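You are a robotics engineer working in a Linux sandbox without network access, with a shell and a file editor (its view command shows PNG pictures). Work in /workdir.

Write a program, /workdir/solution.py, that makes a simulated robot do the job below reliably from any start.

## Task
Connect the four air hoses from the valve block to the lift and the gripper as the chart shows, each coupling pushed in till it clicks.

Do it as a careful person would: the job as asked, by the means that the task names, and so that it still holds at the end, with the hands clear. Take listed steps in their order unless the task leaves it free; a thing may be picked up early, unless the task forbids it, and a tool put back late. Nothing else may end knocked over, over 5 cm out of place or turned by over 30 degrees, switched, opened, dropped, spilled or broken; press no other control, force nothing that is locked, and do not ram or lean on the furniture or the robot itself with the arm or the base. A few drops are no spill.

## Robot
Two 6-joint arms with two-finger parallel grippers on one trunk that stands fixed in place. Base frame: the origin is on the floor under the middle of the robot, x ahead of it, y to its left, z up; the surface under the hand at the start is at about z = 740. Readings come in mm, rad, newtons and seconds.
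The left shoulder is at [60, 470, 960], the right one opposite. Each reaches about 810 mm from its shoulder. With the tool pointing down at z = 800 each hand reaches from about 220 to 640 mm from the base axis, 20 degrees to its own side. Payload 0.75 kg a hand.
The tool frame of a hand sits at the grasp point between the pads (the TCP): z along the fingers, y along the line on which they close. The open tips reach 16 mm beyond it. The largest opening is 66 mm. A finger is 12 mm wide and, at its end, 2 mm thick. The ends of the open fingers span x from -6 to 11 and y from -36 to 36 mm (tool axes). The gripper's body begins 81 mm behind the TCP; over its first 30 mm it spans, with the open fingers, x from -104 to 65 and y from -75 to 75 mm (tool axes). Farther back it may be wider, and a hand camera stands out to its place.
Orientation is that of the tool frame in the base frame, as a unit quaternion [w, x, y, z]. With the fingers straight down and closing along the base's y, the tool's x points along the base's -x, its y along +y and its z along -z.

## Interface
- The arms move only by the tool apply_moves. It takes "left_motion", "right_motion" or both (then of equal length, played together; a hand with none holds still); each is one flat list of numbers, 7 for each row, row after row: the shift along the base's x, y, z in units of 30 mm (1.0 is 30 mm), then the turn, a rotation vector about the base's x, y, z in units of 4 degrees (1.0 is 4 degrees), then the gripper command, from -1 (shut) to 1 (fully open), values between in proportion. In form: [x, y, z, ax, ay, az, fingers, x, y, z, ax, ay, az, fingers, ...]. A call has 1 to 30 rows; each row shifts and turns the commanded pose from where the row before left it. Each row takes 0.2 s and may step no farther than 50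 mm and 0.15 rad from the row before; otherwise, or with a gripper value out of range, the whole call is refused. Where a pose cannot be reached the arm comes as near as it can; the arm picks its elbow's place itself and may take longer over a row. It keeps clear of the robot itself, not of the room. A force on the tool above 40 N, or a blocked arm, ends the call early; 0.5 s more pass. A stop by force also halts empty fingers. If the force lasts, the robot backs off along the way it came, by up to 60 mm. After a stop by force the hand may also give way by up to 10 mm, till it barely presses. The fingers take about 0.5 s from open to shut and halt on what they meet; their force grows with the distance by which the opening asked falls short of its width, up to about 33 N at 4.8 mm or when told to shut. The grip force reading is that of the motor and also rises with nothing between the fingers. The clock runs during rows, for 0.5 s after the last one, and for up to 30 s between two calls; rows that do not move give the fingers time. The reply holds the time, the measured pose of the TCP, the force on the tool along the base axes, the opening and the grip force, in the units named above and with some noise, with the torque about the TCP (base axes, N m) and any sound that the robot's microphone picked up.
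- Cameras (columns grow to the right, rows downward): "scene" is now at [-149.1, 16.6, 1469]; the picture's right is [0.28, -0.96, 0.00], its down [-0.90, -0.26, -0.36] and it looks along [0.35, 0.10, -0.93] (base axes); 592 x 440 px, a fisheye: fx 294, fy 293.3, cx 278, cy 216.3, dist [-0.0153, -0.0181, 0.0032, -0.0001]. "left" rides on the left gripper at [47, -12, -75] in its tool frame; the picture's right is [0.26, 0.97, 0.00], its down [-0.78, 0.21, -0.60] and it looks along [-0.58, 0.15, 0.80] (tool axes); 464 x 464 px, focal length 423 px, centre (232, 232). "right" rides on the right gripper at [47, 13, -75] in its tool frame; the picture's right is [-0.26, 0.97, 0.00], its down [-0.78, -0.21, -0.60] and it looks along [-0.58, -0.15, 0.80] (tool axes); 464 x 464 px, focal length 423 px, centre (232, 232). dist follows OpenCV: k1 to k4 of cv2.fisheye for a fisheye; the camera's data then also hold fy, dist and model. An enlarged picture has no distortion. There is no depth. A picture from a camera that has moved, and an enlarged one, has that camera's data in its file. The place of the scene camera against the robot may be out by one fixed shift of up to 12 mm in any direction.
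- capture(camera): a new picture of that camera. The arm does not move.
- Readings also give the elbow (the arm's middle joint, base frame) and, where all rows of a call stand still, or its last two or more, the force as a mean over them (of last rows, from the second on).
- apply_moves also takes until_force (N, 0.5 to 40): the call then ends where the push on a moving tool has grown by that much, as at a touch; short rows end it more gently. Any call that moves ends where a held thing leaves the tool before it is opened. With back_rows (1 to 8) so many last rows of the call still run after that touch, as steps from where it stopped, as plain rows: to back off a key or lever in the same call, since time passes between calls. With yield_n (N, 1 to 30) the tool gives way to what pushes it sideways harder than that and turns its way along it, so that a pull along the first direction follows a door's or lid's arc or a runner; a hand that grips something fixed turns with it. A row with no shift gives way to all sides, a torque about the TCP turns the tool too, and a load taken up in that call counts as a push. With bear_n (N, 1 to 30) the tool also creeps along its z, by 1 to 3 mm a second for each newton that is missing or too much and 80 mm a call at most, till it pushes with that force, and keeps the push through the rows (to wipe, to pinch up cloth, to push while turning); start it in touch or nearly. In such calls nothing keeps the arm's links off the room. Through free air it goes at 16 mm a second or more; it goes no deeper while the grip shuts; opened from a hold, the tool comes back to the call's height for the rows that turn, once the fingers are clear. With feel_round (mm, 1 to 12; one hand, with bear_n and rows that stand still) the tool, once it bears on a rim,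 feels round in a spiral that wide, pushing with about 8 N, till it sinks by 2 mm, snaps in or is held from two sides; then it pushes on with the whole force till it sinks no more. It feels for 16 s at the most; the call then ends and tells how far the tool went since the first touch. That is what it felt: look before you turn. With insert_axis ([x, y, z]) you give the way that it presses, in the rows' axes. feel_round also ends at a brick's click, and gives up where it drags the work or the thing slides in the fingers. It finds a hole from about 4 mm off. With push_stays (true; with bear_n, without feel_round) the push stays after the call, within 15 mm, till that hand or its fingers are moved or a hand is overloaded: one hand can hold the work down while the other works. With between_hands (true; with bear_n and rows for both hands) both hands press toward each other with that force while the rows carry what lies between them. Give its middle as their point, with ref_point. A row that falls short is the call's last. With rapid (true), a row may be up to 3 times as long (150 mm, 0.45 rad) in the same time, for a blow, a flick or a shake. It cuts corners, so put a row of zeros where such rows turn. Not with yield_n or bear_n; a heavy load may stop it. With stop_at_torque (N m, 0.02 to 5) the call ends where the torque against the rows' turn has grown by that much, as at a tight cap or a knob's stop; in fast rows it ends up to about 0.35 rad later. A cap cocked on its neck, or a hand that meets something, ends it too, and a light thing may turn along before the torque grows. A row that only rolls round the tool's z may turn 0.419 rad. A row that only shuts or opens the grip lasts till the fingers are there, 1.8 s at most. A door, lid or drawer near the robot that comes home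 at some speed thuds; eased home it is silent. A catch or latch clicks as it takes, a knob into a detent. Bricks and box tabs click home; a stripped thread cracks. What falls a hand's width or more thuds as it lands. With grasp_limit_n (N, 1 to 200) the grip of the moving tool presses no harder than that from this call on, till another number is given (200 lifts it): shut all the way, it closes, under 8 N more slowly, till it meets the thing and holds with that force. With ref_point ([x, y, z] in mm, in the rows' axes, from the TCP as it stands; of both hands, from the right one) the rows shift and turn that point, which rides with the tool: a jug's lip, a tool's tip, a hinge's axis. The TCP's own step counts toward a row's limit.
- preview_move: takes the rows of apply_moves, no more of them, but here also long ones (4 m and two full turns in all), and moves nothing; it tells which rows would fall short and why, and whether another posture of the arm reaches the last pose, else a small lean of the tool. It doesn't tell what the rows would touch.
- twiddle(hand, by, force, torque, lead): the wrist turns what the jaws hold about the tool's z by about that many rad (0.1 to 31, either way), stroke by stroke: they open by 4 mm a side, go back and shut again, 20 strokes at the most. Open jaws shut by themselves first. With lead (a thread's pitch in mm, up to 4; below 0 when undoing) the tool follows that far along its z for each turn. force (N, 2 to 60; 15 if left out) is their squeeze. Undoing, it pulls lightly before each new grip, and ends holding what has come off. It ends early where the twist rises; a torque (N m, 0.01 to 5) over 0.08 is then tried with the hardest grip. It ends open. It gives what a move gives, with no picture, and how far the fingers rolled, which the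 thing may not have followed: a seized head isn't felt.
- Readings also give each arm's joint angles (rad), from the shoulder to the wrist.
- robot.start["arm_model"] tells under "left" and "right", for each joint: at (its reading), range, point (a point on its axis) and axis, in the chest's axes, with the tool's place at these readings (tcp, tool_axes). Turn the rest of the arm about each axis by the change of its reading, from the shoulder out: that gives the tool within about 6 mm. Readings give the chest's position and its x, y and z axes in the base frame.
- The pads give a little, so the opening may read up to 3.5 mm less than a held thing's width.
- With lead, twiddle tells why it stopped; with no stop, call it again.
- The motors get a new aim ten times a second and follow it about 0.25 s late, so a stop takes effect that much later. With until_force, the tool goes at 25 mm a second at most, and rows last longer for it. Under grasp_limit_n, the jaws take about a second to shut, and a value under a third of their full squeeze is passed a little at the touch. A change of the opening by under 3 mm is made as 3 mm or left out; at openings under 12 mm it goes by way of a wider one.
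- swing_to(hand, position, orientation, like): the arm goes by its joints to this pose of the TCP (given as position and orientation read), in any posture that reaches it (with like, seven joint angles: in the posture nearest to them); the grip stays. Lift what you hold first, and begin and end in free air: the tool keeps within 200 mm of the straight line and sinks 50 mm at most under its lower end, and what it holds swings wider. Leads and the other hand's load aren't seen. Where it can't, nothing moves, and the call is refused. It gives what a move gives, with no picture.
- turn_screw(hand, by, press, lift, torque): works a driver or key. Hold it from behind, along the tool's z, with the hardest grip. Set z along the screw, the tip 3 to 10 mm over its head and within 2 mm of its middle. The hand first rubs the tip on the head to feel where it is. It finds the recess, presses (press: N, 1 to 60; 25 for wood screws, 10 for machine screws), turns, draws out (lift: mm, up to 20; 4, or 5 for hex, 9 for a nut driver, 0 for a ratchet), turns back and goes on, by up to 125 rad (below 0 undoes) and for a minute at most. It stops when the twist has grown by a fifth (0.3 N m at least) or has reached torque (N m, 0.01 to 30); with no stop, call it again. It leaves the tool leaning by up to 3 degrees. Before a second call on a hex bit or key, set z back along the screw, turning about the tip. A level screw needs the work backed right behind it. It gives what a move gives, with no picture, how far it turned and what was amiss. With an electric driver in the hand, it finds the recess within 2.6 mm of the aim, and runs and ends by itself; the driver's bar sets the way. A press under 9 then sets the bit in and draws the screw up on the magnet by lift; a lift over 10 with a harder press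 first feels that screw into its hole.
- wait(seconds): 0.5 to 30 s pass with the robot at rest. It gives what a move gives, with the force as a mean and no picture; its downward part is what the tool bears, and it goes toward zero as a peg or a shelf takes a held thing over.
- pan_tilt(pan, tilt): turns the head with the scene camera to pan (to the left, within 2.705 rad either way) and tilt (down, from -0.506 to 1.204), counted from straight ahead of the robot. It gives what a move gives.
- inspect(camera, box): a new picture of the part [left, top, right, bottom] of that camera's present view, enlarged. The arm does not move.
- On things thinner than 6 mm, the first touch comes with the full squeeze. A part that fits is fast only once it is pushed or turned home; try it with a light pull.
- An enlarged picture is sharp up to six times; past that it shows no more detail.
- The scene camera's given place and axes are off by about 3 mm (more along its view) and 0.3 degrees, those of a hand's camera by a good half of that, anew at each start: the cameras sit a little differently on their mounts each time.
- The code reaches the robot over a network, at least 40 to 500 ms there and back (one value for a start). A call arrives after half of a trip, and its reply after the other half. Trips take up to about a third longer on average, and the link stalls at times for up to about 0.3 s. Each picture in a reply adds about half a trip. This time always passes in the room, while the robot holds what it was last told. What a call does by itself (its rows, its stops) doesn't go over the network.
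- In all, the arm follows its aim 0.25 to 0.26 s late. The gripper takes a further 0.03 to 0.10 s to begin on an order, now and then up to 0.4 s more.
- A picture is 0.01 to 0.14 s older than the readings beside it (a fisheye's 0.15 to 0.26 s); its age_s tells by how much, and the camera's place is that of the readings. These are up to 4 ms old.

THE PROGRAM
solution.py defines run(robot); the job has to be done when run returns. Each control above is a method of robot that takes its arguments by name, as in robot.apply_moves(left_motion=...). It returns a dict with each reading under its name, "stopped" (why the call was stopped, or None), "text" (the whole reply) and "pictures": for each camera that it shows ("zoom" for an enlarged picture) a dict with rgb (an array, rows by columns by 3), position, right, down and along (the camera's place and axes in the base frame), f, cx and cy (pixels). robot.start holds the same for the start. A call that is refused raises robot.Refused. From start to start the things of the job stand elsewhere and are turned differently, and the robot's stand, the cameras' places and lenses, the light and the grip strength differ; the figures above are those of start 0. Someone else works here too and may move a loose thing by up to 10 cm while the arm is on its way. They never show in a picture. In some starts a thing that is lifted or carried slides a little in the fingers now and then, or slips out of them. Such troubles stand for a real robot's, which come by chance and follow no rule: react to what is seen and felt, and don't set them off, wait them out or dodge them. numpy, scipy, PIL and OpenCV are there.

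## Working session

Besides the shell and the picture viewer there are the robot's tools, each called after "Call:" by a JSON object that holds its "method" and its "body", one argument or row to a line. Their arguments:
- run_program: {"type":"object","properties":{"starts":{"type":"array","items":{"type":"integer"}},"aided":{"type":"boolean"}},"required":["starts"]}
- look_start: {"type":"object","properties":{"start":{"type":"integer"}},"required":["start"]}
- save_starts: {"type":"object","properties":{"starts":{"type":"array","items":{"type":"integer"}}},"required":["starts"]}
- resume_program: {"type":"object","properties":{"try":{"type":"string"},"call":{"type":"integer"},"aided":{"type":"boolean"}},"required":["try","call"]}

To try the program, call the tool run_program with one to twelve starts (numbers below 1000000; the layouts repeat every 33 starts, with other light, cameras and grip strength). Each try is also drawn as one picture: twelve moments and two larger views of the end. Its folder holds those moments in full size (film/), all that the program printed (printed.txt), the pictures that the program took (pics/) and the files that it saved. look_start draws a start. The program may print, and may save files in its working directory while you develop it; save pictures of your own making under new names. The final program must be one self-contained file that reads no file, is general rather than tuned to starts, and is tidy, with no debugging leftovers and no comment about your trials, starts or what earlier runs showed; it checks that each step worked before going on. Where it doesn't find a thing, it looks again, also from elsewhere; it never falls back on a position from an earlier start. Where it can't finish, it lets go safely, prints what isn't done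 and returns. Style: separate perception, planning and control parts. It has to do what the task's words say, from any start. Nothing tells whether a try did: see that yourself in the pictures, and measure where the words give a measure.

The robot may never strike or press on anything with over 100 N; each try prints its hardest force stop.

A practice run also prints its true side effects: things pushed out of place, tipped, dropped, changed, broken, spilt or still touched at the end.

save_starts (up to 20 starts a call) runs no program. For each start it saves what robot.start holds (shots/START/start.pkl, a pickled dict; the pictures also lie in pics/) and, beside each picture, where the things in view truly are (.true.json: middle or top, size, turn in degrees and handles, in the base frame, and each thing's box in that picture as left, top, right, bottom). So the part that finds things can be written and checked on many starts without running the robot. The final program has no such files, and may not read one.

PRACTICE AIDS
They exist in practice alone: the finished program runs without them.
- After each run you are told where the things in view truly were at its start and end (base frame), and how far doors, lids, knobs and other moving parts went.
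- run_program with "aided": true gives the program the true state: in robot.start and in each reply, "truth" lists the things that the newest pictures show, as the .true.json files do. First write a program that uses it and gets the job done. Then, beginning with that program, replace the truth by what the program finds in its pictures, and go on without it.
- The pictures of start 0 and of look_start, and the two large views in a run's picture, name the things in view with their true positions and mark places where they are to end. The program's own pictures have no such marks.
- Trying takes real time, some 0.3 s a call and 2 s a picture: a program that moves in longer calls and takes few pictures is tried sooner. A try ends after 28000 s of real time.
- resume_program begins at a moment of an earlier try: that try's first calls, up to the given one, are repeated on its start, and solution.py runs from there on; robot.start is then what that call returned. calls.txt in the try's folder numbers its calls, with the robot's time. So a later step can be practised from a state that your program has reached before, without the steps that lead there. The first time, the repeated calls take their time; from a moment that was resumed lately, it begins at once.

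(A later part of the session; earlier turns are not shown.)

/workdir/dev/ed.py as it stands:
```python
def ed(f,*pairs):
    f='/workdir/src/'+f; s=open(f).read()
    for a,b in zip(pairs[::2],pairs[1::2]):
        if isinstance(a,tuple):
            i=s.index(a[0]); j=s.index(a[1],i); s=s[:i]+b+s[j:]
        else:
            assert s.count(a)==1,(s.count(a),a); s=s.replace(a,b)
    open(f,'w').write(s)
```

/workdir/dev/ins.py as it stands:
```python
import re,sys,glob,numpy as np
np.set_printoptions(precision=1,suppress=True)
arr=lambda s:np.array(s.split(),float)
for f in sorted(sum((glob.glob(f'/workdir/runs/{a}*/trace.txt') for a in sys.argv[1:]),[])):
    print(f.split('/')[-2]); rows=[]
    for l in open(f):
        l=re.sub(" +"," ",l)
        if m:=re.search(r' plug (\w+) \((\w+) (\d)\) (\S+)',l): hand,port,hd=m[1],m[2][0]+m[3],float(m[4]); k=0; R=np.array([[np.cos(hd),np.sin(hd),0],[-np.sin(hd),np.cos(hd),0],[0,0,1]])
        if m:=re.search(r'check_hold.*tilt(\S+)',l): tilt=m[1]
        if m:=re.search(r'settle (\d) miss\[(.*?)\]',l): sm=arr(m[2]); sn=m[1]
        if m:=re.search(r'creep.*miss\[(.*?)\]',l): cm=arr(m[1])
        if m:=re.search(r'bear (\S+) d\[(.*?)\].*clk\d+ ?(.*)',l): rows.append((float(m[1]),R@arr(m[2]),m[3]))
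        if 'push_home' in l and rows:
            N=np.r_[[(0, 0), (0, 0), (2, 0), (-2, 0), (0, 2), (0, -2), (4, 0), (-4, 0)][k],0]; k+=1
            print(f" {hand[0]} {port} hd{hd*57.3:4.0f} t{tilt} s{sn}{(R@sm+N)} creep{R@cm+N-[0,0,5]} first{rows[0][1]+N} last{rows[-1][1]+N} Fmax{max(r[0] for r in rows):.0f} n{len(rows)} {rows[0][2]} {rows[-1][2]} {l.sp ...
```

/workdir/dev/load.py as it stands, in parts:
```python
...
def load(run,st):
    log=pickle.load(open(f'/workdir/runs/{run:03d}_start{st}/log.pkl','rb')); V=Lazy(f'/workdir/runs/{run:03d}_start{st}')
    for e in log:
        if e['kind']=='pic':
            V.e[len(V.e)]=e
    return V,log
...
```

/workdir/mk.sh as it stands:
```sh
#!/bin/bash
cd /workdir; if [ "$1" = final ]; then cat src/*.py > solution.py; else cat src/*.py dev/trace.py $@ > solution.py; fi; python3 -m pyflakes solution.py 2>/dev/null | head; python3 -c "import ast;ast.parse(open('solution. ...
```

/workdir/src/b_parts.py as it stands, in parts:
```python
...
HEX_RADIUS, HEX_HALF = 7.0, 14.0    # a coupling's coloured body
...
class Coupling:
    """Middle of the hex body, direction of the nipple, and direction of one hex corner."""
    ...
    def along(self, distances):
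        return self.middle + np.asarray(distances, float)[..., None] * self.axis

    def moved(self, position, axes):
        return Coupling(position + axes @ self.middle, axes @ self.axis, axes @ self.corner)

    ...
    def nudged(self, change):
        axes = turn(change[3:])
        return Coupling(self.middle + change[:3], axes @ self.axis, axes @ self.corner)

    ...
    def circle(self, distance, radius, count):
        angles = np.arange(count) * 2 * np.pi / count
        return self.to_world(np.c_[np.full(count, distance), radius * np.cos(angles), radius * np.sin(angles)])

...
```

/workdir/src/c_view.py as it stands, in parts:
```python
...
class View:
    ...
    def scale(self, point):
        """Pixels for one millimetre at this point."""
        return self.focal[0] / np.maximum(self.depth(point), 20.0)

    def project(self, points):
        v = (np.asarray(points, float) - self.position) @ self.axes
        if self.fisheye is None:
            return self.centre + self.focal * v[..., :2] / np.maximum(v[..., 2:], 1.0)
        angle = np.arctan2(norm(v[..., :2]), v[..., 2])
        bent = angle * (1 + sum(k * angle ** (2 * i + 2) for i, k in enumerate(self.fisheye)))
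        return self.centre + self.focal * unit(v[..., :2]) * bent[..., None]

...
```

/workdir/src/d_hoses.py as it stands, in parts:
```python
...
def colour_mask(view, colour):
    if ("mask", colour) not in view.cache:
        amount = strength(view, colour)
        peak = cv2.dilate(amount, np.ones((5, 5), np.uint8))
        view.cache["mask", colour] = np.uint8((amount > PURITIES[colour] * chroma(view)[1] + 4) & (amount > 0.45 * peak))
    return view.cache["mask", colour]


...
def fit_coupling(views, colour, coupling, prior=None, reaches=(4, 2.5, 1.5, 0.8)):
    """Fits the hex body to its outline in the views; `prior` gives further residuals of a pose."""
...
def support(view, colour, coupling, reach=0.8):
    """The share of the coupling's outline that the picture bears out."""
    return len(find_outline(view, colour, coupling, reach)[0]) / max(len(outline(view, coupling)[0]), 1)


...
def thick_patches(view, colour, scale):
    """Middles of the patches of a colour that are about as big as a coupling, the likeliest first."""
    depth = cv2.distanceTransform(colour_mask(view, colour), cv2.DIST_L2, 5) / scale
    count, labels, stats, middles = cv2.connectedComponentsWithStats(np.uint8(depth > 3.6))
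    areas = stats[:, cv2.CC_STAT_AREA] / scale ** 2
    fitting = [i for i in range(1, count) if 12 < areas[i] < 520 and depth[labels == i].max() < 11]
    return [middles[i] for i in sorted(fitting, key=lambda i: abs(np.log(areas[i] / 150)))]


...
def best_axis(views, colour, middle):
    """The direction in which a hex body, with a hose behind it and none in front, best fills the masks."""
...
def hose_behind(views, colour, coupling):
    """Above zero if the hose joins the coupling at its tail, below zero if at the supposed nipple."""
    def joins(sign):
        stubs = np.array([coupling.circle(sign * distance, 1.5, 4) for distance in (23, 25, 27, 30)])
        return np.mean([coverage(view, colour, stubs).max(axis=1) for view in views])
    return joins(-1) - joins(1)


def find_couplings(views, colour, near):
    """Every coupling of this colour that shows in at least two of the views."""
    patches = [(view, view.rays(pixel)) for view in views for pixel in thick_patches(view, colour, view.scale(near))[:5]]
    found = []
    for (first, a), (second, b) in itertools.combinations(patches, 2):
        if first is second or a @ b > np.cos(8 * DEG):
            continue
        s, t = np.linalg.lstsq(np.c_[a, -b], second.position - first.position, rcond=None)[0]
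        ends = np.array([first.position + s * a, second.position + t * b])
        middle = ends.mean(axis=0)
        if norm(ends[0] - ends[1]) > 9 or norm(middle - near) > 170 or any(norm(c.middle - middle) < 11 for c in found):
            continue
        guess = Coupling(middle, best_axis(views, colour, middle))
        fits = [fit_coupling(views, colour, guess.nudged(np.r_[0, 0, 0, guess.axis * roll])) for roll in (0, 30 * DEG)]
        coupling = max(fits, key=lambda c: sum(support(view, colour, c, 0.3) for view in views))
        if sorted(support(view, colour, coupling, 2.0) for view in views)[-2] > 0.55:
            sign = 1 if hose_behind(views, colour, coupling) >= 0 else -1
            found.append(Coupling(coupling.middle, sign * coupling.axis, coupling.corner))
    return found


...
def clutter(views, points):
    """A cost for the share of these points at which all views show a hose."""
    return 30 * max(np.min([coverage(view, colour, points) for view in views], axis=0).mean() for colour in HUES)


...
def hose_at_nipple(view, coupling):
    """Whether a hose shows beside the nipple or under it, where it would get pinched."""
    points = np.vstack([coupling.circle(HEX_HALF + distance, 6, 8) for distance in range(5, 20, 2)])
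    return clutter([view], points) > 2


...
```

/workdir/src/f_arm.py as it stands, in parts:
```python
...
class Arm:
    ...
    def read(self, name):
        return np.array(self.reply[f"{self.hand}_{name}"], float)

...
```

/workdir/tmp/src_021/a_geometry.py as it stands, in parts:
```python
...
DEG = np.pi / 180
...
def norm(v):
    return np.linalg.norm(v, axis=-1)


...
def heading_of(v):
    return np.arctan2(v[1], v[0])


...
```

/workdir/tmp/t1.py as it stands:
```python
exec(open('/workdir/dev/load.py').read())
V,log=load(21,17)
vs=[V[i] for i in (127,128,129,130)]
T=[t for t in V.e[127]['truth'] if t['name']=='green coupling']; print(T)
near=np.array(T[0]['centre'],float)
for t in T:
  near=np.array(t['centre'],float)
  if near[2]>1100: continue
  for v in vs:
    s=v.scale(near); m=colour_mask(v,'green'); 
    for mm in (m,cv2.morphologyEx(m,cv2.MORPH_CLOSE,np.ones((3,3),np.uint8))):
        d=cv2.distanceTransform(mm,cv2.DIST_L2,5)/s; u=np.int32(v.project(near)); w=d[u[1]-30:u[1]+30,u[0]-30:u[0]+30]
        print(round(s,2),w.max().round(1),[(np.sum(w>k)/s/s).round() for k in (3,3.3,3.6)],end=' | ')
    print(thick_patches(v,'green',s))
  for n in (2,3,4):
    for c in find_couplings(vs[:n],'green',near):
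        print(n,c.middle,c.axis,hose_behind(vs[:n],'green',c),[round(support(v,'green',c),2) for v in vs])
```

```bash
cd /workdir; cat > tmp/e1.py <<'E'
exec(open('/workdir/dev/ed.py').read())
ed('d_hoses.py',
'''    depth = cv2.distanceTransform(colour_mask(view, colour), cv2.DIST_L2, 5) / scale
    count, labels, stats, middles''','''    mask = cv2.morphologyEx(colour_mask(view, colour), cv2.MORPH_CLOSE, np.ones((3, 3), np.uint8))
    depth = cv2.distanceTransform(mask, cv2.DIST_L2, 5) / scale
    count, labels, stats, middles''',
'if 12 < areas[i] < 520','if 6 < areas[i] < 520',
'coupling.circle(sign * distance, 1.5, 4) for distance in (23, 25, 27, 30)','coupling.circle(sign * distance, 2.5, 8) for distance in (23, 24, 25, 27)',
('        guess = Coupling(middle, best_axis(views, colour, middle))','    return found\n'),
'''        axis = best_axis(views, colour, middle)
        fits = [fit_coupling(views, colour, Coupling(middle, sign * axis).nudged(np.r_[0, 0, 0, axis * roll]))
                for sign in (1, -1) for roll in (0, 30 * DEG)]
        # A loose coupling lies flat or hangs; it doesn't point upward.
        coupling = max(fits, key=lambda c: np.mean([support(view, colour, c, 0.3) for view in views])
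                       + 0.5 * hose_behind(views, colour, c) - max(c.axis[2], 0.2))
        if sorted(support(view, colour, coupling, 2.0) for view in views)[-2] > 0.55:
            found.append(coupling)
''')
E
python3 tmp/e1.py; python3 tmp/t1.py | tail -4
cat > tmp/t2.py <<'E'
exec(open('/workdir/dev/load.py').read())
import time
for run,st in eval(sys.argv[1]):
  V,log=load(run,st); groups=[]; 
  for i,e in V.e.items():
    if e['box'] is None and e['c']!='scene' and e['colour']:
        if groups and groups[-1][-1]==i-1 and V.e[i-1]['c']==e['c']: groups[-1].append(i)
        else: groups.append([i])
  for g in groups:
    for k in range(0,len(g)-1,2):
        vs=[V[i] for i in g[k:k+2]]; col=vs[0].e['colour']
        T=[t for t in vs[0].e['truth'] if t['name']==col+' coupling']
        T=sorted(T,key=lambda t:norm(vs[0].project(np.array(t['centre']))-232))
        if not T: continue
        near=np.array(T[0]['centre'],float); t0=time.time()
        for c in find_couplings(vs,col,near):
            t=min(T,key=lambda t:norm(c.middle-t['centre']))
            print(run,st,g[k:k+2],col,(c.along(2.5)-t['centre']).round(1),c.axis,'yaw',round(heading_of(c.axis)/DEG+90),t['yaw'],'tilt',round(np.arccos(-c.axis[2])/DEG),t['tilt'],'hb',round(hose_behind(vs,col,c),2),round(time.time()-t0,1))
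E
python3 tmp/t2.py "[(21,0),(21,17)]"
```

```text
2 [327.04  96.23 957.32] [ 0.64  0.4  -0.66] 0.5 [0.98, 0.98, 0.98, 1.0]
3 [326.91  96.25 957.34] [ 0.64  0.41 -0.65] 0.3333333 [0.98, 0.98, 0.98, 1.0]
4 [326.55  95.95 957.55] [ 0.64  0.4  -0.65] 0.5 [0.98, 0.98, 1.0, 1.0]
4 [328.29  92.12 956.64] [ 0.46  0.7  -0.55] -0.42991066 [0.75, 0.56, 0.59, 0.76]
21 0 [20, 21] green [ 1.7 -4.5  2.8] [-0.99  0.15  0.08] yaw 261 -98.0 tilt 95 90 hb 0.84 0.3
21 0 [20, 21] green [ 2.2 -4.9  2.9] [-0.99  0.13  0.09] yaw 262 -98.0 tilt 95 90 hb 0.77 0.3
21 0 [26, 27] green [ 1.9 -3.5  1.5] [-0.02 -0.04 -1.  ] yaw -34 146.0 tilt 2 2 hb 1.0 0.2
21 0 [48, 49] blue [ 7.2 -5.5  0.4] [-0.99 -0.14 -0.02] yaw -82 -81.0 tilt 89 90 hb 1.0 0.3
21 0 [48, 49] blue [ 6.6 -5.7  1.6] [-0.99 -0.15  0.05] yaw -81 -81.0 tilt 93 90 hb 0.91 0.3
21 0 [54, 55] blue [ 4.1 -3.6  1.3] [-0.01  0.03 -1.  ] yaw 204 62.0 tilt 2 2 hb 1.0 0.2
21 0 [68, 69] yellow [ 8.9 -3.5  0. ] [-0.96  0.28 -0.01] yaw 254 -106.0 tilt 90 90 hb 1.0 0.3
21 0 [68, 69] yellow [ 9.3 -3.2  0.1] [-0.96  0.28  0.  ] yaw 254 -106.0 tilt 90 90 hb 1.0 0.3
21 0 [74, 75] yellow [ 3.6 -3.9  1.2] [-0.02  0.03 -1.  ] yaw 218 53.0 tilt 2 2 hb 1.0 0.2
21 0 [88, 89] red [ 1.4 -4.2  1.5] [-0.98 -0.2  -0.  ] yaw -78 -78.0 tilt 90 90 hb 1.0 0.3
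21 0 [88, 89] red [ 1.2 -4.6  1.4] [-0.98 -0.2   0.01] yaw -78 -78.0 tilt 90 90 hb 1.0 0.3
21 0 [94, 95] red [ 1.7 -3.6  1.7] [-0.02 -0.05 -1.  ] yaw -24 162.0 tilt 3 2 hb 1.0 0.2
21 17 [20, 21] blue [ 2.9  0.1 -0.7] [-0.95 -0.31 -0.04] yaw -72 -73.0 tilt 88 90 hb 0.96 0.3
21 17 [20, 21] blue [ 2.4 -0.3 -1. ] [-0.95 -0.3  -0.05] yaw -73 -73.0 tilt 87 90 hb 1.0 0.3
21 17 [22, 23] blue [ 2.4 -0.3 -0.2] [-0.95 -0.3   0.01] yaw -72 -73.0 tilt 91 90 hb 0.93 0.3
21 17 [22, 23] blue [2.5 0.4 0.7] [-0.96 -0.28  0.05] yaw -74 -73.0 tilt 93 90 hb 0.89 0.3
21 17 [28, 29] blue [ 2.2  2.2 -1.1] [-0.03  0.02 -1.  ] yaw 240 76.0 tilt 2 2 hb 1.0 0.2
21 17 [42, 43] green [ 4. -1.  0.] [-0.99 -0.15 -0.02] yaw -82 -81.0 tilt 89 90 hb 1.0 0.4
21 17 [42, 43] green [ 4.1 -1.1  1.2] [-0.99 -0.15 -0.  ] yaw -82 -81.0 tilt 90 90 hb 1.0 0.4
21 17 [44, 45] green [ 4.  -0.8  0.6] [-0.99 -0.15 -0.02] yaw -81 -81.0 tilt 89 90 hb 1.0 0.5
21 17 [44, 45] green [ 3.8 -0.7  0. ] [-0.99 -0.15 -0.02] yaw -81 -81.0 tilt 89 90 hb 1.0 0.5
21 17 [46, 47] green [ 3.9 -0.8 -0.1] [-0.99 -0.15 -0.  ] yaw -81 -81.0 tilt 90 90 hb 1.0 0.3
21 17 [65, 66] green [ 4.  -1.1  0.5] [-0.99 -0.15 -0.02] yaw -82 -81.0 tilt 89 90 hb 1.0 0.4
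21 17 [65, 66] green [ 4.2 -1.2  1.4] [-0.99 -0.15 -0.  ] yaw -81 -81.0 tilt 90 90 hb 1.0 0.4
21 17 [67, 68] green [ 3.7 -0.7 -0.8] [-0.99 -0.15 -0.  ] yaw -82 -81.0 tilt 90 90 hb 1.0 0.6
21 17 [67, 68] green [ 4.  -0.6 -0.6] [-0.99 -0.15 -0.  ] yaw -81 -81.0 tilt 90 90 hb 0.99 0.6
21 17 [69, 70] green [ 3.8 -0.7 -0.7] [-0.99 -0.15 -0.  ] yaw -81 -81.0 tilt 90 90 hb 1.0 0.3
21 17 [104, 105] green [ 2.1  0.1 -0.1] [ 0.57 -0.31 -0.76] yaw 61 -19.0 tilt 41 41 hb 0.8 0.2
21 17 [127, 128] green [ 1.6  2.2 -1.3] [ 0.64  0.4  -0.66] yaw 122 13.0 tilt 49 49 hb 0.5 0.2
21 17 [129, 130] green [ 1.1  1.2 -0.7] [ 0.62  0.47 -0.63] yaw 127 13.0 tilt 51 49 hb 0.5 0.2
21 17 [149, 150] green [ 2.2  1.5 -1.4] [ 0.64  0.4  -0.66] yaw 122 13.0 tilt 49 49 hb 0.5 0.2
21 17 [151, 152] green [ 2.5 -0.5 -0.4] [ 0.55  0.53 -0.64] yaw 134 13.0 tilt 50 49 hb 0.5 0.2
21 17 [171, 172] green [ 1.6  1.5 -1.5] [ 0.64  0.41 -0.65] yaw 122 13.0 tilt 50 49 hb 0.5 0.2
```

```bash
cd /workdir; cat > tmp/e1.py <<'E'
exec(open('/workdir/dev/ed.py').read())
ed('d_hoses.py',
'''        if sorted(support(view, colour, coupling, 2.0) for view in views)[-2] > 0.55:
''','''        is_new = all(norm(c.middle - coupling.middle) > 11 for c in found)
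        if is_new and sorted(support(view, colour, coupling, 2.0) for view in views)[-2] > 0.55:
''',
'coupling.circle(HEX_HALF + distance, 6, 8) for distance in range(5, 20, 2)]','coupling.circle(HEX_HALF + distance, radius, 8) for distance in range(4, 20, 2) for radius in (6, 8)]')
E
python3 tmp/e1.py; cat > tmp/t3.py <<'E'
exec(open('/workdir/dev/load.py').read())
for run,st in eval(sys.argv[1]):
  V,log=load(run,st)
  for i,e in V.e.items():
    if e['c']!='scene' and e['box'] and e['tag'] in('plug','stir') and e['c'] in e['held']:
        v=V[i]; c=Coupling(*e['held'][e['c']]).moved(*e['tool'][e['c']])
        if 464/v.scale(c.tip)>40: continue
        pts=np.vstack([c.circle(HEX_HALF + d, r, 8) for d in range(4, 20, 2) for r in (6, 8)])
        print(i,round(clutter([v],pts),1),end='; ')
  print()
E
python3 tmp/t3.py "[(21,0),(21,17)]"; sed -i 's/N=np.r_\[\[.*\]\[k\],0\]/N=np.r_[[(0, 0), (0, 0), (0, 0), (1.2, 0), (-1.2, 0), (0, 0), (0, 1), (0, -1), (2.5, 0), (-2.5, 0)][k],0]/' dev/ins.py; grep -c "1.2, 0" dev/ins.py; ./mk.sh; df -h /workdir | tail -1; du -sh runs
```

```text
32 4.7; 35 0.5; 37 0.5; 39 0.5; 41 0.0; 43 0.0; 60 0.2; 63 0.7; 80 0.7; 83 1.2; 100 0.5; 102 0.5; 104 0.5; 
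34 0.5; 37 0.5; 
1
/dev/vda        252G  2.5G   79G   4% /
895M	runs
```

Call:
{"method": "run_program", "body": {
  "starts": [0,2,8,11,17,18],
  "aided": true
}}

```text
start 0: the program ran to its end; ended at 1303 s after 610 calls; force stops 0; side effects: none; picture: runs/023_start0/film.png
truly, at the start (base frame, mm): yellow hose middle [364.0, 342.0, 743.0]; yellow coupling middle [267.0, 397.0, 746.0], turned -106.0 degrees; yellow coupling middle [252.0, 347.0, 746.0], turned -106.0 degrees; green hose middle [367.0, -253.0, 743.0]; green coupling middle [262.0, -213.0, 746.0], turned -98.0 degrees; green coupling middle [255.0, -264.0, 746.0], turned -98.0 degrees; blue hose middle [485.0, 265.0, 743.0]; blue coupling middle [374.0, 274.0, 746.0], turned -81.0 degrees; blue coupling middle [382.0, 223.0, 746.0], turned -81.0 degrees; red hose middle [530.0, -354.0, 743.0]; red coupling middle [419.0, -352.0, 746.0], turned -78.0 degrees; red coupling middle [429.0, -403.0, 746.0], turned -78.0 degrees
truly, at the end (base frame, mm): yellow hose middle [417.0, 67.0, 808.0]; yellow coupling middle [484.0, 85.0, 808.0], turned 177.0 degrees; yellow coupling middle [339.0, 106.0, 808.0], turned 30.0 degrees; green hose middle [436.0, 140.0, 794.0]; green coupling middle [339.0, 162.0, 808.0], turned 154.0 degrees; green coupling middle [502.0, 58.0, 796.0], turned -17.0 degrees; blue hose middle [443.0, -81.0, 820.0]; blue coupling middle [484.0, -15.0, 808.0], turned -80.0 degrees; blue coupling middle [339.0, -114.0, 807.0], turned 77.0 degrees; red hose middle [430.0, -10.0, 828.0]; red coupling middle [339.0, -58.0, 808.0], turned -160.0 degrees; red coupling middle [484.0, -65.0, 808.0], turned -27.0 degrees
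green hose: a coupling has come loose
green hose: no coupling lies within reach
green hose: no coupling lies within reach
green hose: no coupling lies within reach
green hose: no coupling lies within reach
cut off by the development guard

start 2: the program ran to its end; ended at 1046 s after 523 calls; force stops 0; side effects: none; picture: runs/023_start2/film.png
truly, at the start (base frame, mm): yellow hose middle [522.0, 365.0, 743.0]; yellow coupling middle [402.0, 381.0, 746.0], turned -89.0 degrees; yellow coupling middle [427.0, 325.0, 746.0], turned -90.0 degrees; green hose middle [429.0, -208.0, 744.0]; green coupling middle [316.0, -226.0, 746.0], turned -60.0 degrees; green coupling middle [342.0, -271.0, 746.0], turned -60.0 degrees; blue hose middle [570.0, 271.0, 743.0]; blue coupling middle [474.0, 276.0, 746.0], turned -71.0 degrees; blue coupling middle [454.0, 233.0, 746.0], turned -77.0 degrees; red hose middle [447.0, -532.0, 743.0]; red coupling middle [373.0, -449.0, 746.0], turned -125.0 degrees; red coupling middle [343.0, -491.0, 746.0], turned -125.0 degrees; hose chart middle [713.0, 43.0, 873.0], turned -81.0 degrees
truly, at the end (base frame, mm): yellow hose middle [475.0, -5.0, 823.0]; yellow coupling middle [534.0, 35.0, 808.0], turned -156.0 degrees; yellow coupling middle [389.0, 56.0, 808.0], turned -28.0 degrees; green hose middle [426.0, 8.0, 843.0]; green coupling middle [534.0, -15.0, 808.0], turned 6.0 degrees; green coupling middle [389.0, 112.0, 808.0], turned 54.0 degrees; blue hose middle [496.0, -146.0, 824.0]; blue coupling middle [534.0, -65.0, 808.0], turned -149.0 degrees; blue coupling middle [389.0, -164.0, 808.0], turned 13.0 degrees; red hose middle [470.0, -61.0, 819.0]; red coupling middle [534.0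, -115.0, 808.0], turned -37.0 degrees; red coupling middle [389.0, -108.0, 808.0], turned 179.0 degrees
All four hoses are connected.

start 8: the program ran to its end; ended at 1174 s after 477 calls; force stops 1, the hardest at 40 N; side effects: none; picture: runs/023_start8/film.png
truly, at the start (base frame, mm): yellow hose middle [455.0, 217.0, 743.0]; yellow coupling middle [377.0, 298.0, 746.0], turned -123.0 degrees; yellow coupling middle [350.0, 254.0, 746.0], turned -119.0 degrees; green hose middle [444.0, -393.0, 743.0]; green coupling middle [347.0, -338.0, 746.0], turned -107.0 degrees; green coupling middle [332.0, -388.0, 746.0], turned -107.0 degrees; blue hose middle [463.0, 143.0, 744.0]; blue coupling middle [357.0, 170.0, 746.0], turned -92.0 degrees; blue coupling middle [352.0, 122.0, 746.0], turned -89.0 degrees; red hose middle [481.0, -572.0, 743.0]; red coupling middle [377.0, -533.0, 746.0], turned -124.0 degrees
truly, at the end (base frame, mm): yellow hose middle [390.0, -56.0, 838.0]; yellow coupling middle [484.0, -15.0, 809.0], turned -35.0 degrees; yellow coupling middle [339.0, 6.0, 808.0], turned -169.0 degrees; green hose middle [450.0, 19.0, 825.0]; green coupling middle [339.0, 62.0, 808.0], turned 165.0 degrees; green coupling middle [484.0, -65.0, 808.0], turned -83.0 degrees; blue hose middle [433.0, -191.0, 828.0]; blue coupling middle [484.0, -115.0, 808.0], turned -157.0 degrees; blue coupling middle [339.0, -214.0, 808.0], turned 79.0 degrees; red hose middle [434.0, -121.0, 821.0]; red coupling middle [339.0, -158.0, 808.0], turned 155.0 degrees; red coupling middle [484.0, -165.0, 808.0], turned -37.0 degrees
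yellow hose: stopped in row 8 (right hand): the force on the tool passed its limit at 40 N (the readings are from after the stop); the commanded pose is now the measured one
All four hoses are connected.

start 11: the program ran to its end; ended at 884 s after 432 calls; force stops 0; side effects: none; picture: runs/023_start11/film.png
truly, at the start (base frame, mm): yellow hose middle [422.0, 305.0, 743.0]; yellow coupling middle [328.0, 367.0, 746.0], turned -110.0 degrees; yellow coupling middle [310.0, 318.0, 746.0], turned -110.0 degrees; green hose middle [473.0, -281.0, 743.0]; green coupling middle [363.0, -299.0, 746.0], turned -67.0 degrees; green coupling middle [383.0, -347.0, 746.0], turned -67.0 degrees; blue hose middle [553.0, 179.0, 743.0]; blue coupling middle [455.0, 152.0, 746.0], turned -75.0 degrees; blue coupling middle [468.0, 102.0, 746.0], turned -75.0 degrees; red hose middle [584.0, -391.0, 743.0]; red coupling middle [477.0, -359.0, 746.0], turned -93.0 degrees; hose chart middle [738.0, 8.0, 873.0], turned -82.0 degrees
truly, at the end (base frame, mm): yellow hose middle [476.0, -5.0, 822.0]; yellow coupling middle [534.0, 35.0, 808.0], turned -128.0 degrees; yellow coupling middle [389.0, 56.0, 808.0], turned -50.0 degrees; green hose middle [502.0, 72.0, 833.0]; green coupling middle [389.0, 113.0, 808.0], turned 169.0 degrees; green coupling middle [534.0, -15.0, 808.0], turned -107.0 degrees; blue hose middle [495.0, -133.0, 819.0]; blue coupling middle [534.0, -65.0, 808.0], turned -122.0 degrees; blue coupling middle [389.0, -164.0, 808.0], turned 70.0 degrees; red hose middle [478.0, -81.0, 815.0]; red coupling middle [389.0, -108.0, 808.0], turned 95.0 degrees; red coupling middle [534.0, -115.0, 808.0], turned -53.0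 degrees
All four hoses are connected.

start 17: the program ran to its end; ended at 1204 s after 536 calls; force stops 0; side effects: none; picture: runs/023_start17/film.png
truly, at the start (base frame, mm): yellow hose middle [477.0, 282.0, 743.0]; yellow coupling middle [365.0, 285.0, 746.0], turned -78.0 degrees; yellow coupling middle [376.0, 234.0, 746.0], turned -78.0 degrees; green hose middle [262.0, -339.0, 744.0]; blue hose middle [393.0, 140.0, 743.0]; blue coupling middle [282.0, 133.0, 746.0], turned -73.0 degrees; blue coupling middle [297.0, 83.0, 746.0], turned -73.0 degrees; red hose middle [430.0, -461.0, 743.0]; red coupling middle [325.0, -500.0, 746.0], turned -56.0 degrees; red coupling middle [354.0, -543.0, 746.0], turned -56.0 degrees; hose chart middle [649.0, -189.0, 873.0], turned -71.0 degrees
truly, at the end (base frame, mm): yellow hose middle [371.0, -22.0, 810.0]; yellow coupling middle [434.0, -65.0, 808.0], turned 16.0 degrees; green hose middle [384.0, -55.0, 801.0]; green coupling middle [289.0, 12.0, 808.0], turned 24.0 degrees; green coupling middle [434.0, -115.0, 808.0], turned -118.0 degrees; blue hose middle [387.0, -231.0, 814.0]; blue coupling middle [434.0, -165.0, 808.0], turned -133.0 degrees; blue coupling middle [289.0, -264.0, 808.0], turned 92.0 degrees; red hose middle [365.0, -154.0, 834.0]; red coupling middle [434.0, -215.0, 808.0], turned -34.0 degrees; red coupling middle [289.0, -208.0, 808.0], turned 153.0 degrees
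All four hoses are connected.

start 18: the program ran to its end; ended at 867 s after 432 calls; force stops 0; side effects: none; picture: runs/023_start18/film.png
truly, at the start (base frame, mm): yellow hose middle [304.0, 307.0, 744.0]; green hose middle [441.0, -369.0, 744.0]; green coupling middle [351.0, -304.0, 746.0], turned -113.0 degrees; green coupling middle [331.0, -352.0, 746.0], turned -113.0 degrees; blue hose middle [300.0, 323.0, 744.0]; red hose middle [423.0, -440.0, 743.0]; red coupling middle [313.0, -463.0, 746.0], turned -66.0 degrees; red coupling middle [335.0, -510.0, 746.0], turned -65.0 degrees; hose chart middle [660.0, -21.0, 873.0], turned -86.0 degrees
truly, at the end (base frame, mm): yellow hose middle [368.0, 50.0, 809.0]; yellow coupling middle [289.0, 56.0, 808.0], turned -45.0 degrees; yellow coupling middle [434.0, 35.0, 808.0], turned -10.0 degrees; green hose middle [392.0, 61.0, 821.0]; green coupling middle [289.0, 112.0, 808.0], turned 91.0 degrees; green coupling middle [434.0, -15.0, 808.0], turned -104.0 degrees; blue hose middle [401.0, -140.0, 824.0]; blue coupling middle [434.0, -65.0, 808.0], turned -92.0 degrees; red hose middle [369.0, -91.0, 808.0]; red coupling middle [434.0, -115.0, 808.0], turned -27.0 degrees
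yellow hose: stopped in row 6 (left hand): the held thing left the tool; the commanded pose is now the measured one
All four hoses are connected.
```

```bash
cd /workdir; awk 'NR%6==0' tmp/mon.txt | cut -c1-150 | tail -20; tail -qn1 runs/023*/trace.txt; python3 dev/ins.py 023 | sed 's/  */ /g; s/\[ /[/g; s/\.0\b//g; s/, /,/g' | cut -c1-200 | head -60
```

```text
17:20:01 0.14 mem 1008 3.6/167M 3.5/134M 3.4/168M 3.3/158M 3.3/154M 3.2/169M 0.5/18M 0.1/16M 0.1/15M 0.1/15M 0.1/16M 0.1/15M 0.1/15M 
17:26:01 0.25 mem 1021 2.6/172M 2.5/134M 2.5/160M 2.5/186M 2.3/163M 2.1/170M 0.5/18M 0.1/15M 0.1/16M 0.1/16M 0.1/15M 0.1/16M 0.1/15M 
17:32:01 0.19 mem 1039 2.7/172M 2.3/176M 2.3/164M 2.3/185M 2.1/137M 1.9/166M 0.5/18M 0.1/15M 0.1/16M 0.1/16M 0.1/15M 0.1/16M 0.1/15M 
17:38:02 0.25 mem 1073 2.6/176M 2.3/177M 2.3/176M 2.3/166M 2.2/163M 2.0/168M 0.5/18M 0.1/15M 0.1/16M 0.1/15M 0.1/15M 0.1/16M 0.1/15M 
17:44:02 0.24 mem 891 2.7/200M 2.4/178M 2.3/170M 2.1/170M 0.5/18M 0.1/16M 0.1/15M 0.1/16M 0.1/16M 
17:50:02 0.03 mem 357 0.5/18M 0.1/16M 
 610 1302.6 p233 END cpu 54 wall 1908 plugged 7
 432  884.0 p121 END cpu 35 wall 1541 plugged 8
 536 1202.3 p150 END cpu 44 wall 2040 plugged 8
 432  867.0 p131 END cpu 40 wall 1492 plugged 8
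 523 1045.3 p154 END cpu 43 wall 1888 plugged 8
 477 1172.1 p158 END cpu 42 wall 1705 plugged 8
023_start0
 r l1 hd 89 t35.8 s1[0. -0.3 1.2] creep[0.4 -1.1 -4.8] first[0.4 -1. -4.4] last[0.2 -1.2 -14.5] Fmax20 n8 T[339,106,817] 1 T[339,106,807] 0 True
 l v0 hd -62 t27.1 s3[-0.1 0.3 0.7] creep[1.4 0.1 -4.4] first[1.5 0.1 -2.5] last[1.5 0.2 -13.6] Fmax17 n7 T[484,85,818] 1 T[484,85,808] 0 True
 l l0 hd -88 t28.8 s1[0.7 -0.3 0.4] creep[1.4 -0.3 -4.2] first[1.6 -0.5 -3.4] last[1.8 -0.1 -13.8] Fmax17 n7 T[339,162,818] 1 T[339,162,808] 1 True
 r v1 hd 29 t28 s2[-0.4 0.2 -0.4] creep[0.3 1.1 -4.2] first[0.3 -0.2 -5. ] last[3.8 -3. -17.7] Fmax23 n16 T[493,39,813] 0 T[499,39,804] 12 True
 l g0 hd -42 t32.7 s2[-0.1 0.3 0.8] creep[1. -0.3 -4. ] first[1.6 -0. -2.7] last[2. -0.2 -14. ] Fmax15 n6 T[339,-58,819] 1 T[339,-58,808] 1 True
 r v3 hd 63 t32.5 s2[-0.3 -0. -0.2] creep[0.9 -0.5 -4.5] first[1. -0.9 -3.5] last[2.4 -0.9 -15.6] Fmax17 n7 T[483,-66,819] 1 T[484,-65,808] 1 True
 l v2 hd -19 t30.8 s2[0.1 0.3 -0.2] creep[1.4 -0.3 -3.9] first[1.9 0.3 -3.1] last[1.9 -0.1 -13.8] Fmax17 n7 T[484,-15,818] 1 T[484,-15,808] 1 True
 r g1 hd 76 t32.7 s3[0. 0. -0.9] creep[0.5 0.1 -4. ] first[0.1 -1.1 -3.9] last[0.8 -1.2 -14.6] Fmax17 n7 T[339,-114,818] 0 T[339,-114,807] 0 True
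023_start11
 r v3 hd 62 t33 s4[-0.3 -0.1 -0.7] creep[1. 0.4 -3.9] first[1.6 0.2 -1.9] last[1.7 -0.4 -1.8] Fmax11 n4 T[534,-113,820] 2 T[534,-113,820] 2 False
 r v3 hd 62 t33.8 s3[0.3 -0.1 -0.7] creep[0.7 0.5 -4. ] first[0.8 0.3 -2. ] last[2. 0.1 -1.7] Fmax11 n4 T[533,-113,820] 1 T[534,-113,821] 1 False
 r v3 hd 62 t34.2 s5[-0.5 0.4 -0.1] creep[0.9 0.4 -4. ] first[1.2 -0.2 -2. ] last[1.8 -0.7 -2.1] Fmax11 n4 T[534,-113,820] 1 T[535,-113,821] 0 False
 r v3 hd 62 t32.8 s3[1.1 -0.3 -0.4] creep[1.6 0.8 -4.1] first[2.4 0.1 -1.9] last[3.3 -0.9 -1.9] Fmax11 n4 T[534,-113,820] 2 T[535,-112,821] 2 False
 r v3 hd 62 t33.8 s2[-0.9 -0.4 -0.4] creep[-0.6 0.2 -4.7] first[-0.7 -0.9 -3.4] last[-0.1 -1.3 -15.5] Fmax17 n7 T[534,-115,819] 0 T[534,-115,808] 1 True
 l g0 hd -85 t34.9 s4[-0. -0.5 -0.8] creep[0.5 -0.2 0.1] first[1.2 0. 2.1] last[0.8 -0.1 2.1] Fmax8 n3 T[390,-113,821] 1 T[390,-113,821] 0 False
 l g0 hd -85 t34.9 s5[-0.6 -0.4 -0.6] creep[0.1 0.4 -4. ] first[0.5 0.7 -2.1] last[0.5 0.8 -13.6] Fmax17 n7 T[389,-108,819] 1 T[389,-108,808] 0 True
 l v2 hd -34 t19.6 s5[-0.3 -0.8 0.1] creep[0. -0.6 -4.9] first[0.3 -0.5 -4.1] last[0.9 -0.8 -15. ] Fmax17 n7 T[534,-65,818] 0 T[534,-65,808] 1 True
 r g1 hd 68 t33.9 s3[0.2 0.2 0.4] creep[0.5 0. -5.1] first[-0.1 -1.2 -4.2] last[-0. -1. -15.] Fmax17 n7 T[389,-164,819] 1 T[389,-164,808] 0 True
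 r l1 hd 33 t34.8 s3[0.4 -0.1 1.2] creep[0.2 0.9 -3.7] first[0.6 0.6 -2.2] last[1.3 -0.5 -14.9] Fmax17 n7 T[389,57,820] 1 T[390,56,808] 2 True
 l v0 hd -68 t29.9 s2[-0.1 -0.5 -1.2] creep[0.3 0.2 -4. ] first[0.6 0.1 -2.8] last[0.9 0.2 -13.6] Fmax17 n7 T[534,35,818] 1 T[534,35,807] 0 True
 r v1 hd 9 t34.6 s5[-0.1 0.4 0.5] creep[-0.4 0.1 -4.6] first[0. -0.5 -3.4] last[-0. -0.9 -15.2] Fmax20 n8 T[534,-15,819] 1 T[534,-15,808] 1 True
 l l0 hd -73 t32.8 s4[-0.2 0.3 0.2] creep[-0. 0.5 -4.2] first[-0. 0.3 -3.5] last[0.4 0.5 -13.7] Fmax17 n7 T[389,113,818] 2 T[389,113,808] 2 True
023_start17
 l g0 hd -86 t35.1 s5[-0.2 -0.6 -1.3] creep[0.3 -0.5 -3.4] first[0.6 -0.4 -1.7] last[-0. -0.7 -13.1] Fmax20 n9 T[289,-208,819] 1 T[289,-207,808] 2 True
 r v3 hd 59 t33.6 s1[0.2 -0.2 0.8] creep[1. -0.1 -4. ] first[1.3 -0.2 -2.1] last[1.9 0.1 -2.4] Fmax11 n4 T[432,-217,821] 1 T[432,-216,820] 1 False
 r v3 hd 59 t33.7 s1[-0.3 0.4 0.2] creep[0.9 -0.9 -4.2] first[1.1 -0.9 -2.6] last[0.2 -0.6 -13.6] Fmax20 n8 T[434,-215,819] 1 T[434,-215,808] 2 True
 l v2 hd -49 t34.8 s1[-0.5 0. -0.9] creep[0.5 -0.4 -3.2] first[0.4 -0.3 -2.3] last[0.2 -0.3 -13.4] Fmax20 n10 T[434,-165,818] 1 T[434,-165,808] 1 True
 r g1 hd 92 t38.3 s2[0.1 0.2 0.2] creep[0.1 1.3 -2.8] first[0.3 1.6 -0.9] last[0.4 1.6 -0.8] Fmax8 n3 T[286,-265,820] 1 T[286,-265,820] 1 False
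 r g1 hd 92 t37.4 s2[0.3 -0. -0.2] creep[0.4 0.8 -4.6] first[0.6 1. -2.5] last[0.8 1. -2.6] Fmax11 n4 T[287,-268,821] 1 T[287,-268,821] 0 False
 r g1 hd 92 t35.3 s3[-0.4 -0.4 -0.6] creep[-0.4 -0.7 -3.9] first[-0.4 -0.8 -2. ] last[-0.3 -0.7 -1.8] Fmax11 n4 T[289,-268,820] 0 T[289,-268,821] 0 False
 r g1 hd 92 t35.7 s1[1.3 0.4 -0.6] creep[1.8 0.6 -2.7] first[1.5 0.9 -0.7] last[1.4 1. -0.7] Fmax8 n3 T[287,-264,820] 0 T[287,-264,820] 0 False
 r g1 hd 92 t35.5 s4[-1.5 -0.2 0.1] creep[-1.4 -0.7 -3.8] first[-1. -0.6 -1.8] last[-1.5 0.4 -1.6] Fmax11 n4 T[288,-269,820] 0 T[287,-269,820] 0 False
 r g1 hd 92 t35.1 s1[-0.1 -0.1 -0.3] creep[0.5 0.4 -2.7] first[0.9 0.7 -0.6] last[0.9 0.6 -0.6] Fmax8 n3 T[287,-264,820] 1 T[287,-264,820] 1 False
 r g1 hd 92 t35.1 s5[0.2 0.6 -0.5] creep[0.7 0.6 0.3] first[1.2 0.6 2.4] last[1.1 0.7 2.3] Fmax8 n3 T[288,-258,820] 1 T[288,-258,820] 1 False
 r g1 hd 92 t33.2 s3[0.4 -0.9 -0.4] creep[0.5 -1. -4.5] first[0.2 -0.9 -3.2] last[0.3 -1.1 -13.4] Fmax17 n7 T[289,-264,818] 1 T[289,-264,808] 1 True
 r v0 hd 17 t37 s2[0.1 0.3 -0.4] creep[0.8 0.2 -3.8] first[0.1 -0.3 -3.3] last[0.3 0. -14.3] Fmax17 n7 T[434,-65,818] 0 T[434,-65,808] 0 True
 l l1 hd -86 t34.5 s1[0.3 -0. -0.9] creep[0. 0.5 -2.9] first[0.3 1. -0.9] last[0.7 2. -0.8] Fmax8 n3 T[290,-41,821] 1 T[291,-41,821] 0 False
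 l l1 hd -86 t34.5 s3[0.1 0.2 0.6] creep[-0.2 1.2 -1.9] first[0.1 1.5 0.1] last[-0.1 3.1 0.3] Fmax8 n3 T[291,-43,821] 1 T[293,-43,821] 0 False
 l l1 hd -86 t34.2 s3[0.1 0.5 -0.4] creep[1.6 2.1 -1.8] first[1.8 2.3 0.3] last[2.1 3.2 0. ] Fmax8 n3 T[292,-45,821] 1 T[293,-46,821] 1 False
 l l1 hd -86 t34.4 s4[0.5 0.2 -0.6] creep[1.1 -0.2 -3. ] first[1.5 -0.4 -1.2] last[0. -0.8 -12.9] Fmax20 n8 T[290,-45,819] 1 T[289,-44,808] 0 True
 r v1 hd 3 t32.1 s1[-0.1 -0.7 -0.6] creep[0.5 0.2 -3.6] first[1.2 -0.6 -3.3] last[1.9 -0.9 -15. ] Fmax20 n8 T[433,-115,819] 0 T[434,-115,808] 0 True
 l l0 hd -83 t34.6 s2[0.1 0.7 0. ] creep[0.4 -0.3 -3.3] first[0.3 -0.5 -2.7] last[-0.1 -0.7 -13. ] Fmax17 n7 T[289,12,817] 1 T[289,12,807] 0 True
023_start18
 l g0 hd -94 t35.3 s1[0.5 -0.3 -0.5] creep[0.5 -1.1 -3.6] first[1. -0.2 -2.3] last[1.3 -0. -14.1] Fmax17 n7 T[289,-108,819] 0 T[289,-108,807] 0 True
 r v3 hd 64 t34.1 s3[0.2 -0.4 -0.1] creep[1.5 -1.3 -2. ] first[-0.5 -1.4 -2.4] last[-0.6 -1.1 -14.5] Fmax17 n7 T[434,-115,820] 1 T[434,-115,808] 1 True
 r g1 hd 99 t34.5 s2[-0. 0.5 0.7] creep[0.4 -0.2 -4.4] first[-0.3 -1.5 -3.6] last[0.4 -1.9 -15.6] Fmax17 n7 T[289,-165,819] 1 T[289,-164,808] 1 True
 l v2 hd -31 t31 s1[-0. -0.4 -0.1] creep[0.2 -0.7 -2.1] first[0.5 -0.5 -0.1] last[-0. -0.6 -2.8] Fmax8 n3 T[435,-65,820] 0 T[435,-66,817] 3 False
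 l v2 hd -31 t28.7 s4[0.3 0.3 -1.6] creep[1.2 0.3 -4.2] first[1.8 -0.1 -3.1] last[3.1 0. -14. ] Fmax17 n7 T[434,-65,818] 0 T[435,-66,808] 2 True
 r l1 hd 112 t35 s4[0.1 0.5 -1.5] creep[0.9 0.8 -3.6] first[0.8 1. -1.6] last[1.1 0.9 -1.6] Fmax11 n4 T[286,57,820] 0 T[286,57,820] 0 False
 r l1 hd 112 t34.7 s5[0.2 -0.4 -0.7] creep[-1.1 -1.2 -5. ] first[-1.8 -0.9 -3.6] last[-1.8 -1. -14.8] Fmax20 n8 T[289,56,819] 0 T[289,56,807] 0 True
 l v0 hd -70 t30 s5[1.7 1.8 2.4] creep[0.5 0. -4. ] first[0.8 0. -2.5] last[0.8 0.2 -14.1] Fmax17 n7 T[434,35,818] 1 T[434,36,808] 1 True
 r v1 hd 16 t31.7 s3[0. -0.3 0.1] creep[0.6 1. -2.4] first[0.8 1.7 -1.3] last[1.7 2.1 -1.3] Fmax11 n4 T[435,-13,820] 1 T[435,-12,820] 0 False
 r v1 hd 16 t32 s3[0. -0.3 0.3] creep[0.3 0. -4.8] first[0.4 0.2 -3.2] last[-0.3 -0. -15. ] Fmax20 n8 T[434,-15,819] 0 T[434,-15,807] 0 True
 l l0 hd -88 t34.6 s5[0.7 -1.1 -0.5] creep[0.6 -1.3 -3. ] first[1.1 0.2 -2.9] last[1. 0.2 -14. ] Fmax17 n7 T[289,112,819] 0 T[289,112,808] 0 True
023_start2
 l g0 hd -35 t34.3 s2[0.4 0.1 -0.9] creep[1.6 -0.1 -3.5] first[1.5 0.2 -2.8] last[2.2 0.2 -13.1] Fmax17 n7 T[389,-108,818] 0 T[389,-108,808] 1 True
 r v3 hd 57 t32.6 s1[-0.5 -0.6 0.6] creep[-0.2 0.6 -4.7] first[0.1 0.7 -2.8] last[0.1 0.8 -14.3] Fmax17 n7 T[534,-115,819] 0 T[534,-115,808] 0 True
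 l v2 hd -63 t26 s3[0.7 -0.2 -0.9] creep[1.5 -0.2 -0.8] first[0.8 0. -0.7] last[0.8 0.6 -1.1] Fmax8 n3 T[533,-64,820] 1 T[534,-64,819] 1 False
 l v2 hd -63 t27 s5[-1.1 0.9 -1.2] creep[0.5 0.5 -2.3] first[1. 0.4 -0.7] last[2. 0.9 -13.3] Fmax20 n9 T[533,-64,819] 1 T[534,-65,807] 0 True
```

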